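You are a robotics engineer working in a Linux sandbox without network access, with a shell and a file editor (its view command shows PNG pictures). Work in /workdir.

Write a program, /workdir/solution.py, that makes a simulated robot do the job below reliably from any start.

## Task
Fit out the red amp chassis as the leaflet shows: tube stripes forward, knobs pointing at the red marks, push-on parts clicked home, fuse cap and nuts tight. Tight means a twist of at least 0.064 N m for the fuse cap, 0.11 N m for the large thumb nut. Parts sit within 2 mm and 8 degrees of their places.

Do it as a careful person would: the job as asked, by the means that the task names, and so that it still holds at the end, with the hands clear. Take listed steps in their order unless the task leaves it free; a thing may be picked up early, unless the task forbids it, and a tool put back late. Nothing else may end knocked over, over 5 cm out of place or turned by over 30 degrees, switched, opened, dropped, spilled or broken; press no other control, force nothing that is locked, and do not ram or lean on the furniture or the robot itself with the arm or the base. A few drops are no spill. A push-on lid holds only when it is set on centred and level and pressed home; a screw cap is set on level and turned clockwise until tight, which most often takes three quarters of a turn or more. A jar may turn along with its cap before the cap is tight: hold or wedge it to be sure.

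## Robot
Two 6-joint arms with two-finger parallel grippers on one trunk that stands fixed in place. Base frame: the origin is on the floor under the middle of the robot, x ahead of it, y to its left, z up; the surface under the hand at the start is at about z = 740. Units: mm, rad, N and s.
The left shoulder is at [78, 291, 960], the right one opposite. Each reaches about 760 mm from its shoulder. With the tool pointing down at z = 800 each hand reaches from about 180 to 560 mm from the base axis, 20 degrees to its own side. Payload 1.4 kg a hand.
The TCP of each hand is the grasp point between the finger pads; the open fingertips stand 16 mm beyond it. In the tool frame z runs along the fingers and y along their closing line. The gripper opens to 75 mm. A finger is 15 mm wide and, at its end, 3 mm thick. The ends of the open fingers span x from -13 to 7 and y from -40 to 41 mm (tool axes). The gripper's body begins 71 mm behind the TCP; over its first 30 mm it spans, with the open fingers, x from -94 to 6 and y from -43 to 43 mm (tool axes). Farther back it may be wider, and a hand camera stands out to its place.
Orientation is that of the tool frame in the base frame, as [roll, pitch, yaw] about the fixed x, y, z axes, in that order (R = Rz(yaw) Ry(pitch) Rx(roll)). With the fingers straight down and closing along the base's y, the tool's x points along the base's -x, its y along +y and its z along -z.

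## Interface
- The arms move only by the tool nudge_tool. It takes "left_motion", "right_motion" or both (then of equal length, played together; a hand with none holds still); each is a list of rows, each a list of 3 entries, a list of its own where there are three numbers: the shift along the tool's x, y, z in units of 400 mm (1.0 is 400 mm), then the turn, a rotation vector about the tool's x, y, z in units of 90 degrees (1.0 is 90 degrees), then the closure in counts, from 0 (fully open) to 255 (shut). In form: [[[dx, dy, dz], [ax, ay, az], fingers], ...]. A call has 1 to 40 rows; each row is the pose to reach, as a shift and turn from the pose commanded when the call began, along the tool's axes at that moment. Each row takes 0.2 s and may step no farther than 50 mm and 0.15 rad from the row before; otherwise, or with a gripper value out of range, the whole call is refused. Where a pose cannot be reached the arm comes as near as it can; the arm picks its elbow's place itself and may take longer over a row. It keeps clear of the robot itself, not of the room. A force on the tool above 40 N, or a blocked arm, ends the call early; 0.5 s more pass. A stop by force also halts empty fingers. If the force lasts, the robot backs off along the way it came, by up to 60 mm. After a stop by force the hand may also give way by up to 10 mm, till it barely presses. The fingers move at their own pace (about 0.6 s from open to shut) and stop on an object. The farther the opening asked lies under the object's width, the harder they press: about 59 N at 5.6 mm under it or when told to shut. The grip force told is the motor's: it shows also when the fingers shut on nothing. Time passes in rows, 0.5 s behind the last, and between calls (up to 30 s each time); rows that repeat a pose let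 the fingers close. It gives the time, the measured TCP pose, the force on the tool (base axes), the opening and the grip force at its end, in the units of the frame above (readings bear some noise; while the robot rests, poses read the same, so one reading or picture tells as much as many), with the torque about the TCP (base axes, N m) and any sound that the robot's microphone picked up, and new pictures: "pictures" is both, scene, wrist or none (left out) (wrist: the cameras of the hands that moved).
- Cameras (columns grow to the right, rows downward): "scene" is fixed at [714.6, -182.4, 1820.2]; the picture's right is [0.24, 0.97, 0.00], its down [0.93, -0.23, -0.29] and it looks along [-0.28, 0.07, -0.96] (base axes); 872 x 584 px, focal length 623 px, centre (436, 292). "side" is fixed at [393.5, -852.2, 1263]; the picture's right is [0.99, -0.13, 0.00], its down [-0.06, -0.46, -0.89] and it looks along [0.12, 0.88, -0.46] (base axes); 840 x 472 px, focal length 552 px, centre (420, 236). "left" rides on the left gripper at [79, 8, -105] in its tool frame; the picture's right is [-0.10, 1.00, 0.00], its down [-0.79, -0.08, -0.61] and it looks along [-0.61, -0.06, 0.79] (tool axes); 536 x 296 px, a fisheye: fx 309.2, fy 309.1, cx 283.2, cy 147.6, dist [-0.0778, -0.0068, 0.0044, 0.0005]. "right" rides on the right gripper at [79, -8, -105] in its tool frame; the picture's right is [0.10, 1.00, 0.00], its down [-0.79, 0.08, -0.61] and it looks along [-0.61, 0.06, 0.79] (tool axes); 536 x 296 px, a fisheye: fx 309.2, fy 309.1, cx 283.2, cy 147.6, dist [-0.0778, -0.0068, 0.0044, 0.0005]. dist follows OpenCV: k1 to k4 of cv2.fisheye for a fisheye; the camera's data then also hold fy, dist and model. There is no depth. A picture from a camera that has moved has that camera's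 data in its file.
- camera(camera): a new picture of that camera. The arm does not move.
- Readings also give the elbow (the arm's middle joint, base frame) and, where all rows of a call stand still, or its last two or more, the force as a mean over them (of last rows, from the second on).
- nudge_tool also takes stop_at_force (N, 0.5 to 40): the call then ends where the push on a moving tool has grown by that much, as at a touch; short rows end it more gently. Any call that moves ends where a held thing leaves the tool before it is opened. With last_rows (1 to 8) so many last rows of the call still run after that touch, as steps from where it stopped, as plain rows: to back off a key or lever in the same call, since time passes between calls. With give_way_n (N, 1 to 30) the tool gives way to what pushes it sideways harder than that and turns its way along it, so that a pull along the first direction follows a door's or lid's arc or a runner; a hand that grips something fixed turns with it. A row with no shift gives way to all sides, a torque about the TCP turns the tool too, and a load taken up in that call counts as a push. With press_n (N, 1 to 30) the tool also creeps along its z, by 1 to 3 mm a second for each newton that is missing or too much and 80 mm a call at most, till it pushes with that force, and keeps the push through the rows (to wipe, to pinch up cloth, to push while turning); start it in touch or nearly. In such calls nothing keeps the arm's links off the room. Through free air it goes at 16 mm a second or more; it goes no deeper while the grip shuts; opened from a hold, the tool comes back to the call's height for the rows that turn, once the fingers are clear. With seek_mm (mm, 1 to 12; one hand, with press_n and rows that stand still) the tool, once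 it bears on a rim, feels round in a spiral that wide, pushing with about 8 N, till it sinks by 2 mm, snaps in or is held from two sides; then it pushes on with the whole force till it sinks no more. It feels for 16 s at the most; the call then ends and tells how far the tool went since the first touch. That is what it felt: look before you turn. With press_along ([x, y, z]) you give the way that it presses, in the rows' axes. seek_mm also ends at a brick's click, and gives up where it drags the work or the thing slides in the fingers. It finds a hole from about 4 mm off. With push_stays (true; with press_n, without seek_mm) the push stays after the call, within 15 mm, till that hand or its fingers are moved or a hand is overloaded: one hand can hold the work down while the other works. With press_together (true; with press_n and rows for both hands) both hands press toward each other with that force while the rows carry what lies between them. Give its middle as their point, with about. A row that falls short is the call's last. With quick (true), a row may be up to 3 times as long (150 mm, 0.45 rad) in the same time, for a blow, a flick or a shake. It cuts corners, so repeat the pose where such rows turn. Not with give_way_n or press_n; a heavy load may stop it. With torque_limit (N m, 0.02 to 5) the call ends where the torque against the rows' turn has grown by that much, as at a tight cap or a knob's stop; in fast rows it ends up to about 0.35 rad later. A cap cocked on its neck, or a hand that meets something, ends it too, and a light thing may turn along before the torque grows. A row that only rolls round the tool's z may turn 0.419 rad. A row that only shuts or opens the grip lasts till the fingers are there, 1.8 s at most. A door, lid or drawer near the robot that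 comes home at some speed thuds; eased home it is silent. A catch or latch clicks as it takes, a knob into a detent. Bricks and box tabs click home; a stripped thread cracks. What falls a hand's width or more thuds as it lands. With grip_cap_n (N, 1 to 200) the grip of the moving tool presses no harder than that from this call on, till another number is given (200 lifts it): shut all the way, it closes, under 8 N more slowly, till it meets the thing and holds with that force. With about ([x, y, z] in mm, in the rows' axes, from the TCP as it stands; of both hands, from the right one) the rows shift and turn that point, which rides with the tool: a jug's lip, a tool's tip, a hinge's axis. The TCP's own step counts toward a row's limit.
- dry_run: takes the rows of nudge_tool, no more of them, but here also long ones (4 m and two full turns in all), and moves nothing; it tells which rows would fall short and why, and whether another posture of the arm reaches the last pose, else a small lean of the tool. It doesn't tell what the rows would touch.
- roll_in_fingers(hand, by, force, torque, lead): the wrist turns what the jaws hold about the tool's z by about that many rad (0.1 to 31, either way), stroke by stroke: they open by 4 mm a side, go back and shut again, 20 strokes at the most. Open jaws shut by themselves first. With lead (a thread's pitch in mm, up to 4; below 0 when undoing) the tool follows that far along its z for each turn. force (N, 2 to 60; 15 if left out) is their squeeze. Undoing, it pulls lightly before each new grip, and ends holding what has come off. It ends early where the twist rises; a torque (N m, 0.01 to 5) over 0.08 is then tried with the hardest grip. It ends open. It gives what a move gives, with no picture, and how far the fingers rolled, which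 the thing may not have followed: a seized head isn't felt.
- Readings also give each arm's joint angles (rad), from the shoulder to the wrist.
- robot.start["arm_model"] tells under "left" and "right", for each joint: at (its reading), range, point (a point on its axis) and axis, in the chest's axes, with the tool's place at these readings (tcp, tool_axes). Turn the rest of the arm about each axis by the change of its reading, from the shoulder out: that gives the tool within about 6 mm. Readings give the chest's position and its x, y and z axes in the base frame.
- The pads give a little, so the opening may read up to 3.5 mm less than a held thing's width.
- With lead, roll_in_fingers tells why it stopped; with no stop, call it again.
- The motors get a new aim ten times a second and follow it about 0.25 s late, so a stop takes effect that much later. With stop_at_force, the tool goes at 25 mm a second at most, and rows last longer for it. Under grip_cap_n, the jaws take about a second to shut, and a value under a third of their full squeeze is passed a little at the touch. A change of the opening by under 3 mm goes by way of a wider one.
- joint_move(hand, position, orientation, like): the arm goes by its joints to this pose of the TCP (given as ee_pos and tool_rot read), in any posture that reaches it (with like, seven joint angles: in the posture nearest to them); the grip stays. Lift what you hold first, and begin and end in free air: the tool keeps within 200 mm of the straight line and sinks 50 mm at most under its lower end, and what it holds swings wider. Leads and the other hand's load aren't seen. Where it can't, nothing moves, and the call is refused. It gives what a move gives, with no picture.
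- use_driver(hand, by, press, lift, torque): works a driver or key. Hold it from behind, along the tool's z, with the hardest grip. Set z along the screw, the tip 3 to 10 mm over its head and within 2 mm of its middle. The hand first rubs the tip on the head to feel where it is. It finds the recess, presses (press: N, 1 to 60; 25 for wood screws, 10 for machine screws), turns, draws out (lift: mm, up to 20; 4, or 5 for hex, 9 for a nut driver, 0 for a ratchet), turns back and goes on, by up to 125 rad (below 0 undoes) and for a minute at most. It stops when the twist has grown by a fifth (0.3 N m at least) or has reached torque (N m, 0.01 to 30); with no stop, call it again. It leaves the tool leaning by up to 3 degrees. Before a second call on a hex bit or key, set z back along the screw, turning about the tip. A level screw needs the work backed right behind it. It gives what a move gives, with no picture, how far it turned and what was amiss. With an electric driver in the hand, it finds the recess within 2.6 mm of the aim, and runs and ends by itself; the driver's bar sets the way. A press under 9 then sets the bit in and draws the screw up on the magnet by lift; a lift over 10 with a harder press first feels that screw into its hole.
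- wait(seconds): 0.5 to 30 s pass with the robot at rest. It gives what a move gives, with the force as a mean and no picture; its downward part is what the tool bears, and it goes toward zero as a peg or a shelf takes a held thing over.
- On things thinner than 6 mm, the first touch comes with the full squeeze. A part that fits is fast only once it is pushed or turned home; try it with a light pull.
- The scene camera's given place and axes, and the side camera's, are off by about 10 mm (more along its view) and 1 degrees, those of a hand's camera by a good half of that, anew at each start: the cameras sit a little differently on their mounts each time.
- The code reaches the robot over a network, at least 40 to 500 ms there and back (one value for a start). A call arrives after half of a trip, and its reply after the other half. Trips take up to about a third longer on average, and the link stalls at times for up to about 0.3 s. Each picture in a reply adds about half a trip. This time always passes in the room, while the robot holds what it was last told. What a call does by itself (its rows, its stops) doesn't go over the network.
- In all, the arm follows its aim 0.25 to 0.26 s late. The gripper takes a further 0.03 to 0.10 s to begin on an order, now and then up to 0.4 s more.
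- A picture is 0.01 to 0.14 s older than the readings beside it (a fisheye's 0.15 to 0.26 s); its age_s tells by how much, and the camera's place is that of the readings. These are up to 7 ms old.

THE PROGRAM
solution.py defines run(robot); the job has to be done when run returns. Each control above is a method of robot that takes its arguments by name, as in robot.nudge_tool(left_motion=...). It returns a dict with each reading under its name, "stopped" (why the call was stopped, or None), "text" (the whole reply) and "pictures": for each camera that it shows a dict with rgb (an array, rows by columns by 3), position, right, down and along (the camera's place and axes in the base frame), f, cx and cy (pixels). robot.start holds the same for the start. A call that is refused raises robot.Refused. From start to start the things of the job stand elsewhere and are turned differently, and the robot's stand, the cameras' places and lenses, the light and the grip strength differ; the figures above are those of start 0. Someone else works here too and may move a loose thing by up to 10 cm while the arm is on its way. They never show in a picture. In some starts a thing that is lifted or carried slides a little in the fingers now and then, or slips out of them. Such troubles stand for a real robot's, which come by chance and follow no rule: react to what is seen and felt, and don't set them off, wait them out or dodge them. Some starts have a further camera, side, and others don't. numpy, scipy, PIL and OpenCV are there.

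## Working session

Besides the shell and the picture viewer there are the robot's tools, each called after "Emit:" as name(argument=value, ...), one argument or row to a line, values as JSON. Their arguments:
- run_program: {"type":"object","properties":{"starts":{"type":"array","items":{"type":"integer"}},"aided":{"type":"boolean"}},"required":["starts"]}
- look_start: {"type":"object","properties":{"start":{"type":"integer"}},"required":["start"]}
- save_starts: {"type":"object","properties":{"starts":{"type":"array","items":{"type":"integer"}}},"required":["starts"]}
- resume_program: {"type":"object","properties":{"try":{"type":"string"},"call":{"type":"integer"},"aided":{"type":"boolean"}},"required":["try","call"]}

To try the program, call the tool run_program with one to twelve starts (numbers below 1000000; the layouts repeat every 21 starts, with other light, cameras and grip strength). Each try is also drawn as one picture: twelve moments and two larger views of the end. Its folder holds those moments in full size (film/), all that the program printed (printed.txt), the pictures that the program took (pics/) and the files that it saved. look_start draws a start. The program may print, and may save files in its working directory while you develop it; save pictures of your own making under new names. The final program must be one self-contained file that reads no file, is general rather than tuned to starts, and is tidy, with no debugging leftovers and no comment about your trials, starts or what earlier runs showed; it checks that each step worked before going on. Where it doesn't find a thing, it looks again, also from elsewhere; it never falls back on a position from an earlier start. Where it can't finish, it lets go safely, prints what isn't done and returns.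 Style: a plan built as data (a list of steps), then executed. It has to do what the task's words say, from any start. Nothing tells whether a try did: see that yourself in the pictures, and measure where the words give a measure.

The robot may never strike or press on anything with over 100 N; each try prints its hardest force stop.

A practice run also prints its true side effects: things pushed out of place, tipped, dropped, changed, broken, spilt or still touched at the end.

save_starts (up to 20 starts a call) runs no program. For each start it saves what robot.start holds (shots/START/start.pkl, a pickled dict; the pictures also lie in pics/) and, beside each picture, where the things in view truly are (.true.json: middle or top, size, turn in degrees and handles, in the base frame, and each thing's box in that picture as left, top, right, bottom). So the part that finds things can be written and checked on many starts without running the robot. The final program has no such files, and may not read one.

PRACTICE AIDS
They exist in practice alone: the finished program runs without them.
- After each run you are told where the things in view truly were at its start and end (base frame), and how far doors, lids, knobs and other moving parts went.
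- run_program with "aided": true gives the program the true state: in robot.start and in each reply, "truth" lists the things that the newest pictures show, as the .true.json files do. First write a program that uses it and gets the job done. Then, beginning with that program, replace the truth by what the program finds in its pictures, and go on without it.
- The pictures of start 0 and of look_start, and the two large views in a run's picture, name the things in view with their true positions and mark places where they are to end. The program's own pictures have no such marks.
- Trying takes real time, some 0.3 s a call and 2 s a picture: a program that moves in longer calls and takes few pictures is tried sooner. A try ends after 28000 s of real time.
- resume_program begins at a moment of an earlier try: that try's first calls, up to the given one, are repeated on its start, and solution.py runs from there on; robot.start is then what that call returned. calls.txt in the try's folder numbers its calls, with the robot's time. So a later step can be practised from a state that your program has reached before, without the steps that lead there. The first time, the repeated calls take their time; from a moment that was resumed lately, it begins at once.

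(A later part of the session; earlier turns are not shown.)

```bash
cd /workdir && wc -l src/*
```

```text
   186 src/p1_geometry.py
   233 src/p2_pictures.py
   274 src/p3_shapes.py
   213 src/p4_world.py
   257 src/p5_arm.py
   290 src/p6_planning.py
   319 src/p7_finding.py
   285 src/p8_looking.py
   358 src/p9_fitting.py
  2415 total
```

```bash
cd /workdir && cat src/p9_fitting.py
```

```text
# ---------------------------------------------------------------- handling and fitting

PATIENCE = 1500          # seconds for one step
STROKE_SQUEEZE = 40
PROBES = 1.05 * np.sqrt(np.arange(26))[:, None] * turn(Z, np.arange(26) * 137.5 * DEG)[:, :2, X]


class Fitter(Lookout):
    """Takes the parts and fits them."""

    def __init__(self, robot, plan):
        super().__init__(robot, [step.kind for step in plan])
        self.plan = plan

    def undone(self):
        return [step for step in self.plan if all(part.fitted is not step for part in self.world.parts)]

    def behind(self, step):
        """Whether the part of an earlier step has come loose."""
        return any(other in self.undone() for other in self.plan[:self.plan.index(step)])

    def seat(self, step):
        return self.world.chassis.pose @ shift(*step.place)

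    def goal(self, step, part):
        """The part's seat or, while its marks are unknown, a stand on which they should face the robot."""
        if part.known:
            return Goal(self.seat(step), step.hover, bool(step.twist))
        arm = min(self.arms, key=lambda arm: length(arm.root()[:3, 3] - part.middle))
        spot = self.planner.free_spot([arm], part)
        return Goal(spot @ turn(Z, np.arctan2(*(spot - arm.root())[1::-1, 3])))

    def fit(self, step):
        """Do one step of the plan, through as many grips and tries as it takes, unless an earlier one comes undone."""
        part = next((part for part in self.world.parts if part.shape is step.kind and self.over_seat(step, part.pose)), None)
        pictures, holder, tries, begun = [], None, 0, self.clock
        for _ in range(25):
            if self.clock > begun + PATIENCE:
                break
            try:
                if not holder:
                    if self.behind(step):
                        return
                    if not (part in self.world.parts and self.over_seat(step, part.pose)):
                        part = self.find(step.kind, part, pictures)
                    pictures, move = [], self.planner.plan_pick(part, self.goal(step, part))
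                    holder, tries = move.arm, 2 * (move.target is None)
                    self.pick(part, move, step)
                move = self.planner.plan_carry(holder, self.goal(step, part), tries < 2 and not self.behind(step))
                if move.final and part.known:
                    tries += 1
                    self.hover(holder, move.target, step.hover)
                    target = self.insert(holder, step, move.target)
                    part.fitted = step
                    step.fasten(self, holder, step, target)
                    return self.check(holder, step, part)
                self.hover(holder, move.target, 20)
                pictures, holder = [self.set_down(holder, move.target)], None
            except Trouble as trouble:
                print(f"{step.name}: {trouble}")
                if part:
                    part.fitted = None
                holder = self.recover(holder, step)
        raise Lost(f"the {step.name} does not go on")

    @property
    def clock(self):
        return max(arm.reading["time_s"] for arm in self.arms)

    def over_seat(self, step, pose):
        """Whether a part at this pose would rest on its seat."""
        off = (pose - self.seat(step))[:3, 3]
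        return length(off[:2]) < 6 and -8 < off[Z] < step.rims[0][0] + 2

    def recover(self, arm, step):
        """Get clear after some trouble. Gives the arm if it still holds its part."""
        if not (arm and arm.part):
            return None
        part, pose = arm.part, arm.pose() @ arm.held
        if self.holds(arm):
            height = (pose - self.seat(step))[Z, 3]
            self.rise(arm, step.hover - height if height > -15 else 20)
            return arm
        part.pose, arm.part = pose, None
        if not self.over_seat(step, pose):
            self.world.parts.remove(part)
        self.let_go(arm, part)
        return None

    # -- taking and putting down

    @staticmethod
    def holds(arm):
        return arm.opening > min(.55 * arm.width, arm.width - 4.5)

    def pick(self, part, move, step):
        arm, kind, seated = move.arm, part.shape, self.over_seat(step, part.pose)
        self.go(arm, self.planner.standoff(arm, part.pose @ move.grasp, move.width + move.room), move.width + move.room + 1)
        arm.gauge()
        picture, others = self.look(arm), [other for other in self.world.parts if other is not part]
        cov = resting_spread(part, 1.5, 1.2, .7)
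        pose, score = best_near([Scan(picture, self.world, others, part.middle)], kind, part.pose, cov)
        if score < .15 * kind.least and not part.missed:
            part.missed.append(np.eye(4))
            raise Trouble("it is no longer where it was")
        part.pose = pose
        refine(part, [picture], self.world, cov)
        hand, arm.width = part.pose @ move.grasp, move.width
        arm.slide(hand)
        arm.settle(hand, .8)
        arm.shut(kind.squeeze)
        if self.holds(arm) and arm.opening < move.width + 3:
            arm.part, arm.held, arm.taken = part, squared(kind, inverse(arm.pose()) @ part.pose), part.pose
            arm.width = min(move.width, arm.opening + 2)
            part.doubt(2 if upright(part.pose) else 6)
            part.latched = seated
            self.rise(arm, step.hover if seated else 30)
            part.latched = False
            if (arm.pose_at(arm.aim) - arm.pose())[Z, 3] < 12:
                return
            arm.relax()
            arm.part = None
        part.missed.append(hand)
        self.let_go(arm, part)
        raise Trouble("it did not come up in the fingers")

    def hover(self, arm, target, height):
        """Bring the held part over a target, and look where the hand has got to."""
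        self.go(arm, shift(z=height) @ target @ inverse(arm.held))
        if not self.holds(arm):
            raise Trouble("it has slipped out of the fingers")
        arm.gauge()
        self.look(arm)

    def set_down(self, arm, target):
        """Stand or lay the held part on the bench. Gives a picture of it there."""
        part, hand = arm.part, target @ inverse(arm.held)
        arm.slide(shift(z=7) @ hand)
        arm.settle(shift(z=6) @ hand, 1)
        arm.slide(shift(z=-4) @ hand, speed=3)
        self.release(arm)
        part.pose, part.missed = put_down(part.shape, shift(*(part.pose - target)[:2, 3]) @ target), []
        part.doubt(2 if upright(target) else 10)
        return self.look(arm)

    def release(self, arm):
        arm.relax()
        part, arm.part.pose, arm.part = arm.part, arm.pose() @ arm.held, None
        self.let_go(arm, part)

    def let_go(self, arm, part):
        opening = self.planner.widest(arm, part, max(arm.width, arm.opening))
        arm.open_to(opening)
        arm.slide(self.planner.standoff(arm, arm.pose(), opening))

    # -- fitting

    def height(self, arm, step):
        """How far the held part's underside still is over its seat."""
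        hull = step.kind.hull
        return carry(arm.pose() @ arm.held, hull[hull[:, Z] == 0])[:, Z].max() - step.place[Z]

    def insert(self, arm, step, target):
        """Lower the held part into its place, finding the way in at each rim. Gives the target as it was felt."""
        grasp, arm.clicked = inverse(arm.held), False
        arm.slide(shift(z=step.rims[0][0] + 4) @ target @ grasp)
        for _ in range(2):
            arm.settle(shift(z=step.rims[0][0] + 4) @ target @ grasp)
            self.look(arm)
            if length((arm.pose() @ arm.held - target)[:2, 3]) < .8:
                break
        for rim, inside in step.rims:
            target = self.probe(arm, step, target, rim, inside)
        return target

    def probe(self, arm, step, target, rim, inside):
        """Dip the held part at places ever farther from its target, till it sinks past a rim."""
        grasp, rests = inverse(arm.held), []
        arm.slide(shift(z=rim + 4) @ target @ grasp, speed=6)
        for before, place in zip(np.vstack([PROBES[:1], PROBES]), PROBES):
            level = np.median(rests) if rests else rim
            arm.send(arm.solve(np.array([shift(*xy, level + up) @ target @ grasp for xy, up in (
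                (before, 3), (before, 3), (place, 3), (place, 3), (place, .5), (place, -3), (place, -7), (place, -7))])))
            rests.append(self.height(arm, step))
            if self.behind(step):
                raise Trouble("a part that was fitted has come loose")
            if arm.clicked or rests[-1] < inside or (len(rests) > 2 and rests[-1] < level - 3):
                return shift(*place) @ target
        if step.kind.hole and rim > step.kind.middle[Z]:
            arm.part.odds = arm.part.odds - (3, 0)
        raise Trouble("it does not find its way in")

    def push_home(self, arm, step, target, forces=(4, 8, 14, 20, 25)):
        """Press ever harder till something clicks."""
        for force in forces:
            if not (arm.clicked or self.behind(step)):
                arm.press([arm.aim] * 2, target[:3, 3], force)
        arm.send(arm.aim)
        return arm.clicked and not self.behind(step)

    def click(self, arm, step, target):
        arm.slide(shift(z=-2) @ target @ inverse(arm.held), speed=3)
        if not self.push_home(arm, step, target):
            arm.part.doubt(25)
            raise Trouble("it does not click home")
        self.release(arm)

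    def click_from_above(self, arm, step, target):
        """For a part that the fingers may not take all the way: if need be, let go and press on its top."""
        part = arm.part
        self.push_home(arm, step, target, (4, 8))
        self.release(arm)
        tips = hand_balls(0, 0)[:, :3]
        hand = framed(arm.pose()[:3, :3], (0, 0, 0))
        lowest = carry(hand, tips[tips[:, Z] > 15])
        tip = np.average(lowest, 0, np.exp(-lowest[:, Z]))
        hand = shift(*target[:3, 3] - tip + (0, 0, step.kind.height)) @ hand
        if not arm.clicked:
            arm.shut(20)
            arm.slide(shift(z=20) @ hand, shift(z=8) @ hand)
            arm.settle(shift(z=7) @ hand)
            arm.slide(shift(z=-3) @ hand, speed=2)
            part.latched = self.push_home(arm, step, target)
            arm.slide(shift(z=30) @ hand)
        if not arm.clicked:
            raise Trouble("it does not click home")

    def leave(self, arm, step, target):
        """For a part that only rests in its place."""
        arm.slide(shift(z=max(step.rims[0][0] - 15, -3)) @ target @ inverse(arm.held), speed=3)
        self.release(arm)

    def screw(self, arm, step, target):
        """Start the part on its thread and turn it clockwise, stroke by stroke, till it stands up to the twist."""
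        part, grasp, height = arm.part, inverse(arm.held), self.height(arm, step)
        first, last = self.planner.stroke(arm, target)

        def sweep(end, up=0):
            middle = (first + last) / 2
            start = middle + heading(turn(Z, -middle) @ inverse(target) @ arm.pose_at(arm.aim) @ inverse(grasp))
            angles = np.linspace(start, end, int(abs(end - start) / .125) + 2)
            return arm.solve(shift(z=height + up) @ target @ turn(Z, angles) @ grasp)

        for aside in np.diff(PROBES[::3], axis=0):
            arm.press(sweep(last), target[:3, 3], 3)
            arm.send(sweep(last))
            height = self.height(arm, step)
            arm.slide(shift(z=10) @ arm.pose_at(arm.aim), speed=3)
            if self.height(arm, step) < height + 4:
                break
            target = shift(*aside) @ target
            arm.send(sweep(first, 10))
            arm.slide(shift(z=-12) @ arm.pose_at(arm.aim), speed=3)
        else:
            raise Trouble("the thread does not take")
        arm.send(sweep(last))
        arm.part, part.pose, stops = None, shift(z=height) @ target, 0
        for _ in range(int(step.turns * 2 * np.pi / (first - last))):
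            try:
                arm.open_to(arm.width + 9)
                arm.send(sweep(first))
                arm.shut(STROKE_SQUEEZE)
                height = max(height - .65 * (first - last) / (2 * np.pi), 0)
                arm.send(sweep(last), torque_limit=1.6 * step.twist)
                stops = 0
            except Tight:
                stops += 1
            except Trouble as trouble:
                print(f"{step.name}: {trouble}")
            if stops == 3:
                break
        arm.relax()
        self.let_go(arm, part)
        if stops < 3:
            part.fitted = None
            raise Lost(f"the {step.name} does not get tight")

    def check(self, arm, step, part):
        """Look whether the part sits in its place and faces the right way."""
        kind, seat, world = step.kind, self.seat(step), self.world
        if kind.keyed:
            part.pose, part.odds, pictures = seat, np.zeros(len(part.odds)), [self.look(arm)]
            part.odds[np.r_[-4:5] % len(part.odds)] = 1.5
            cov = recast(spread((.4, .2, .4), (1, 1, 2.5)) + spread((2.5, 0, 0) if kind is GUARD else (0, 0, 8 * (kind is KNOB)), 0),
                         shift(*kind.middle))
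            for count in (2, 3, 4):
                pictures.append(self.look_closely(arm, part, pictures))
                others = [other for other in world.parts if other is not part]
                scans = [Scan(picture, world, others, part.middle) for picture in pictures]
                part.pose, score = best_near(scans, kind, part.pose, cov)
                refine(part, pictures[-1 - (count == 2):], world, cov)
                off = inverse(seat) @ part.pose
                turned = abs(wrapped(heading(off) * 2) / 2 if kind is GUARD else heading(off))
                seated = carry(off, kind.hull[kind.hull[:, Z] == 0])[:, Z].max() < 4.5
                if part.within(5) > .8 and turned < 5 * DEG and seated:
                    break
            if not (part.known and turned < 7 * DEG and seated):
                raise Trouble("it does not sit as the leaflet shows")
        part.pose = seat

    def finish(self):
        """Put down whatever is held and take the hands away."""
        for arm in self.arms:
            if arm.part and self.holds(arm):
                target = self.planner.plan_carry(arm, Goal(self.planner.free_spot([arm], arm.part)), False).target
                self.go(arm, shift(z=20) @ target @ inverse(arm.held))
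                self.set_down(arm, target)
        self.park()


# ---------------------------------------------------------------- the plan

@dataclass(eq=False)
class Step:
    name: str
    kind: Kind
    place: tuple          # of the part's origin on the chassis
    hover: float          # from how far over that place it is lowered
    rims: list            # the heights at which it has to find its way in, each with the one under which it is in
    fasten: object
    twist: float = 0      # in N m, at which it is tight
    turns: float = 0      # within which it must be tight


PLAN = [
    Step("first preamp tube", PREAMP, (TUBE_ROW, NOVALS[1], 810.3), 23, [(9, 4.5)], Fitter.click),
    Step("second preamp tube", PREAMP, (TUBE_ROW, NOVALS[0], 810.3), 23, [(9, 4.5)], Fitter.click),
    Step("first shield", SHIELD, (TUBE_ROW, NOVALS[1], DECK), 74, [(55, 51), (11.7, 6.5)], Fitter.click),
    Step("second shield", SHIELD, (TUBE_ROW, NOVALS[0], DECK), 74, [(55, 51), (11.7, 6.5)], Fitter.click),
    Step("rectifier", RECTIFIER, (TUBE_ROW, OCTALS[2], 806.5), 29, [(15.5, 11.5)], Fitter.click),
    Step("first power tube", POWER, (TUBE_ROW, OCTALS[0], 806.5), 29, [(15.5, 11.5)], Fitter.click),
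    Step("second power tube", POWER, (TUBE_ROW, OCTALS[1], 806.5), 29, [(15.5, 11.5)], Fitter.click),
    Step("first knob", KNOB, (PANEL_ROW, SHAFTS[2], 807), 26, [(13, 8)], Fitter.click),
    Step("second knob", KNOB, (PANEL_ROW, SHAFTS[1], 807), 26, [(13, 8)], Fitter.click),
    Step("third knob", KNOB, (PANEL_ROW, SHAFTS[0], 807), 26, [(13, 8)], Fitter.click),
    Step("fuse", FUSE, (PANEL_ROW, FUSE_HOLDER, 805), 32, [(19, 13)], Fitter.leave),
    Step("pilot jewel", JEWEL, (PANEL_ROW, LAMP, 807.5), 20, [(7, 4.3)], Fitter.click_from_above),
    Step("fuse cap", CAP, (PANEL_ROW, FUSE_HOLDER, 818), 31, [(6, 7)], Fitter.screw, .064, 8),
    Step("guard", GUARD, (TUBE_ROW, np.mean(POSTS), 914.5), 25, [(9.5, 5.5)], Fitter.leave),
    Step("first thumb nut", NUT, (TUBE_ROW, POSTS[0], 925.5), 21, [(7.5, 8.5)], Fitter.screw, .11, 16),
    Step("second thumb nut", NUT, (TUBE_ROW, POSTS[1], 925.5), 21, [(7.5, 8.5)], Fitter.screw, .11, 16),
]


def run(robot):
    fitter = Fitter(robot, PLAN)
    try:
        fitter.begin()
        for _ in range(2 * len(PLAN)):
            for step in fitter.undone()[:1]:
                fitter.fit(step)
    except (Lost, Trouble, robot.Refused) as reason:
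        print(f"Stopped: {reason}.")
    try:
        fitter.finish()
    except (Trouble, robot.Refused) as reason:
        print(f"Could not clear the hands: {reason}.")
    print("Not done:", ", ".join(step.name for step in fitter.undone()) or "nothing")
```

```bash
cd /workdir && cat src/p5_arm.py
```

```text
# ---------------------------------------------------------------- the arms

SHAKE = np.array([1, 1, -1.3, 1.5, 2, 3]) * DEG
SHAKE_DECAY = np.array([.6, -.5, .4, -.3, .23, -.16, .1, -.06, 0])
JOINT_PLAY = np.array([.15, .06, .08, .15, .2, .3]) * DEG
ARM_ERRORS = np.r_[np.array([1.5, .8, .8, 2.5, 2.5, 3]) * DEG, 30, 30, 2.5]
STAND_LEAN = turn(Y, -.84 * DEG)
OPEN = 75


def finger_edges(opening):
    samples = []
    for side in (1, -1):
        corners = np.array([(6, 23.2, -49.4), (6, 7.3, -11), (6, 2.55, 16), (6, 0, 16), (-6.9, 0, 16), (-38, 0, -28)])
        corners = (corners + (0, opening / 2 + .33, 0)) * (1, side, 1)
        for first, inward, step in ((0, (0, -side, 0), 4), (1, (0, -side, 0), 3.4), (2, (0, 0, -1), .9),
                                    (3, (0, side, 0), 4), (4, (1, 0, 0), 4)):
            samples.append(straight(corners[first], corners[first + 1], inward, "finger", "behind", step))
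    return np.vstack(samples)


class Arm:
    """One arm. Its joint angles are the true ones: the readings plus offsets that the pictures show."""

    def __init__(self, robot, hand, world):
        self.robot, self.hand, self.world, self.side = robot, hand, world, SIDE[hand]
        self.reading = robot.start
        self.command = self.read_pose()
        self.closure = round(255 * (1 - min(self.opening, OPEN) / OPEN))
        self.errors, self.errors_cov = np.zeros(15), np.diag(np.r_[ARM_ERRORS, np.zeros(6)] ** 2)
        self.finger_mount, self.mount_cov, self.mount_found = CAMERA[hand], spread(.4, 5), False
        self.sightings = []
        self.local = np.eye(4)
        self.bias, self.friction, self.drag = np.zeros((3, 6))
        self.aim = self.joints()
        self.part = self.held = self.width = self.taken = None
        self.clicked = False

    # -- where it is

    def read_pose(self):
        axes = Rotation.from_euler("xyz", self.reading[self.hand + "_tool_rot"]).as_matrix()
        return framed(axes, self.reading[self.hand + "_ee_pos"] - SHOULDER[self.hand])

    @property
    def opening(self):
        return self.reading[self.hand + "_opening"]

    @property
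    def mount(self):
        return self.finger_mount @ twist(self.errors[9:])

    def root(self, errors=None):
        return self.world.base @ shift(*SHOULDER[self.hand] + (self.errors if errors is None else errors)[6:9]) @ STAND_LEAN

    def offsets(self, q):
        return self.errors[:6] + sag(q)

    def joints(self, read_pose=None):
        read = backward(self.read_pose() if read_pose is None else read_pose)
        return read + self.offsets(read)

    def pose_at(self, q):
        return self.local @ self.root() @ forward(q)

    def pose(self):
        return self.pose_at(self.joints())

    def solve(self, poses):
        return backward(inverse(self.local @ self.root()) @ poses)

    def leeway(self, q):
        return np.minimum(leeway(q), leeway(q - self.errors[:6]))

    # -- its camera

    def picture(self):
        """A new picture, with the camera where the joints put it and the fingers masked."""
        now = self.read_pose()
        for _ in range(3):
            picture = Picture(self.robot.camera(camera=self.hand)["pictures"][self.hand])
            before, now = now, shift(*-SHOULDER[self.hand]) @ picture.told @ inverse(CAMERA[self.hand])
            if length((now - before)[:3, 3]) < 1.2:
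                break
        picture.joints = backward(now) + sag(backward(now))
        pose = self.camera_at(picture.joints, self.errors)
        slopes = np.transpose([untwist(inverse(pose) @ self.camera_at(picture.joints, self.errors + step))
                               for step in np.eye(15) * 1e-5]) * 1e5
        picture.play = slopes[:, :6] * JOINT_PLAY ** 2 @ slopes[:, :6].T + spread(.06, .4)
        picture.assume(pose, picture.play + 2 * slopes @ self.errors_cov @ slopes.T)
        self.cover_fingers(picture)
        return picture

    def camera_at(self, q, errors):
        return self.root(errors) @ forward(q + errors[:6]) @ self.finger_mount @ twist(errors[9:])

    def cover_fingers(self, picture):
        half = self.opening / 2
        pieces = [[(x, y, -71) for x in (-94, 8) for y in np.linspace(-45, 45, 7)] + [(8, y, -101) for y in (-45, 0, 45)]]
        for side in (1, -1):
            for corners in (PAD[[0, 1, 2, 6]], PAD[2:]):
                rim = np.linspace(corners, np.roll(corners, -1, 0), 6).reshape(-1, 2)
                pieces.append([(x, side * (half + y), z) for x, z in rim for y in (0, finger_thickness(z))])
        for piece in pieces:
            pixels = picture.project(carry(inverse(self.mount), piece))
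            cv2.fillConvexPoly(picture.covered, cv2.convexHull(np.round(pixels).astype(np.int32)), 1)
        picture.covered = cv2.dilate(picture.covered, np.ones((7, 7), np.uint8))

    def find_mount(self):
        """Find how the camera sits on the hand from the outline of the open fingers."""
        picture = Picture(self.robot.camera(camera=self.hand)["pictures"][self.hand])
        fingers = Body(Fixture(finger_edges(self.opening), []), np.eye(4), spread(1e-3, 1e-2))
        picture.assume(CAMERA[self.hand], spread(.4, 6))
        steps = np.arange(-15, 15.1, 1.5)
        mounts = CAMERA[self.hand] @ shift(*grid(steps, steps, np.arange(-21, 22, 3)).T)
        picture.pose = mounts[picture.agreement(fingers.shape.samples, inverse(mounts)).argmax()]
        [(count, good)] = adjust(picture, [fingers])
        self.mount_found = good > .3 * count
        if self.mount_found:
            self.finger_mount, self.mount_cov = picture.pose, picture.cov + spread(.05, .3)
        return self.mount_found

    def learn(self, picture):
        """Refit the arm's errors with one more picture whose camera pose has been measured."""
        pose, information = picture.evidence()
        weight = np.linalg.inv(np.linalg.cholesky(np.linalg.inv(information) + picture.play))
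        self.sightings.append((picture.joints, pose, weight))
        joints, poses, weights = (np.array(column) for column in zip(*self.sightings))
        mount_weight = np.linalg.inv(np.linalg.cholesky(self.mount_cov))

        def misses(errors):
            seen = weights @ untwist(inverse(self.camera_at(joints, errors)) @ poses)[..., None]
            return np.r_[seen.ravel(), errors[:9] / ARM_ERRORS, mount_weight @ errors[9:]]

        fit = least_squares(misses, self.errors, loss="soft_l1", f_scale=2, x_scale="jac")
        self.aim = self.aim + (fit.x - self.errors)[:6]
        self.errors, self.errors_cov = fit.x, np.linalg.inv(fit.jac.T @ fit.jac)

    def anchor(self, picture):
        """Until the next long move, take the hand to be where this picture shows it."""
        self.local = picture.pose @ inverse(self.camera_at(picture.joints, self.errors))

    # -- moving it

    def balls(self):
        balls = hand_balls(self.opening, self.opening)
        return np.vstack([balls, part_balls(self.part.shape, self.held)]) if self.part else balls

    def take(self, reply):
        before, self.reading = self.pose(), reply
        for sound in re.findall("snap|click|pop", "".join(re.findall("heard:.*", reply["text"]))):
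            self.clicked = sound != "pop"
            if self.part and (self.clicked or self.part.latched):
                self.part.latched = self.clicked
            elif not self.clicked:
                self.world.loosen(np.vstack(carry(np.array([before, self.pose()]), self.balls()[:, :3])))
        if reply["stopped"]:
            self.command, self.aim = self.read_pose(), self.joints()
            self.bias, self.drag = np.zeros((2, 6))
            raise (Tight if "torque" in reply["stopped"] else Trouble)(reply["stopped"])

    def send(self, rows, push=0, lead=True, **options):
        """Go through rows of joint angles, 0.2 s each, leading them by the joints' friction; push is added to press with."""
        rows, drags, poses = np.reshape(rows, (-1, 6)), [], [self.command]
        for step in np.diff([self.aim, *rows], axis=0):
            self.drag = np.clip(self.drag + step / (.06 * DEG), -1, 1) * lead
            drags.append(self.drag * self.friction)
        for pose in forward(rows + drags + push + self.bias - self.offsets(rows)):
            step = untwist(inverse(poses[-1]) @ pose)
            count = int(max(length(step[:3]) / .145, length(step[3:]) / 48)) + 1
            poses += list(poses[-1] @ twist(np.linspace(0, step, count + 1)[1:-1])) + [pose]
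        for first in range(1, len(poses), 40):
            batch = np.array(poses[first:first + 40])
            motion = [[(step[3:] / 400).tolist(), (step[:3] / (90 * DEG)).tolist(), self.closure]
                      for step in untwist(inverse(self.command) @ batch)]
            self.command, self.aim = batch[-1], rows[-1]
            self.take(self.robot.nudge_tool(**{self.hand + "_motion": motion}, pictures="none", **options))

    def shake(self, q):
        """Go to joint angles by ever smaller swings, which leave the joints in the middle of their friction and play."""
        self.send(q + SHAKE_DECAY[:, None] * SHAKE, lead=False)

    def gauge(self):
        """Rock the joints, in free air, to feel their friction and their sag."""
        q, misses = self.aim, []
        for swings in (-.7, .7, .7), (-.7, -.7):
            self.send(q + np.outer(swings, SHAKE), lead=False)
            misses.append(self.aim - self.joints())
        self.friction = .9 * np.clip((misses[0] - misses[1]) / 2 * np.sign(SHAKE), 0, DEG)
        self.bias = self.bias + np.clip(np.mean(misses, 0), -3 * DEG, 3 * DEG)
        self.shake(q)

    def synchronise(self):
        """Make the commanded pose a known one."""
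        position, angles = self.reading[self.hand + "_ee_pos"], self.reading[self.hand + "_tool_rot"]
        self.command = self.read_pose()
        try:
            self.take(self.robot.joint_move(hand=self.hand, position=list(position), orientation=list(angles)))
        except self.robot.Refused:
            self.shake(self.joints())
            self.command = self.read_pose()
        self.aim = self.joints(self.command)
        self.bias, self.drag = np.zeros((2, 6))

    def follow(self, path, speed=40):
        """Go along a dense path of joint angles, at up to speed mm a row, starting and stopping gently."""
        poses = forward(path)
        steps = untwist(inverse(poses[:-1]) @ poses[1:])
        way = np.r_[0, np.cumsum(np.maximum(length(steps[:, 3:]), 330 * length(steps[:, :3])) + 1e-6)]
        marks = np.linspace(0, way[-1], 200)
        pace = np.minimum(speed, 3 + np.sqrt(14 * np.minimum(marks, way[-1] - marks)))
        clock = np.r_[0, np.cumsum(np.diff(marks) / pace[1:])]
        stops = np.interp(np.linspace(0, clock[-1], int(clock[-1]) + 2)[1:], clock, marks)
        self.send(np.transpose([np.interp(stops, way, angles) for angles in path.T]))
        if np.abs(self.aim - self.joints()).max() > 12 * DEG:
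            self.synchronise()
            raise Trouble("the arm is not where it was sent")

    def line(self, start, end):
        """The joint angles along a straight line of the tool."""
        step = untwist(inverse(start) @ end)
        count = int(max(length(step[3:]) / 5, length(step[:3]) / .03)) + 2
        return self.solve(start @ twist(np.linspace(0, step, count)))

    def slide(self, *poses, speed=12):
        """Move the tool in straight lines through poses."""
        poses = [self.pose_at(self.aim), *poses]
        self.follow(np.vstack([self.line(*pair) for pair in zip(poses, poses[1:])]), speed)

    def settle(self, pose, tolerance=.6):
        """Come to rest on a pose."""
        q = self.solve(pose)
        for _ in range(3):
            self.shake(q)
            miss = untwist(inverse(self.pose()) @ pose)
            if length(miss[3:]) < tolerance and length(miss[:3]) < .5 * DEG:
                break
            self.bias = self.bias + np.clip(.85 * (q - self.joints()), -DEG, DEG)
        if length(miss[3:]) > 5:
            raise Trouble("the hand is held off its place")

    def press(self, rows, point, force):
        """Go through rows of joint angles while pressing down at a point."""
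        root, rows = inverse(self.local @ self.root()), np.array(rows)
        self.send(rows, joint_torques(rows, carry(root, [point])[0], root[:3, :3] @ (0, 0, -force)) / STIFFNESS)

    def relax(self):
        """Stop pushing on whatever the hand touches."""
        self.send(self.joints(), lead=False)

    def open_to(self, opening):
        self.closure = int(np.clip(255 * (1 - opening / OPEN), 0, 255))
        self.send(self.aim, grip_cap_n=200)

    def shut(self, squeeze):
        self.closure = 255
        self.send([self.aim] * 3, grip_cap_n=squeeze)
```

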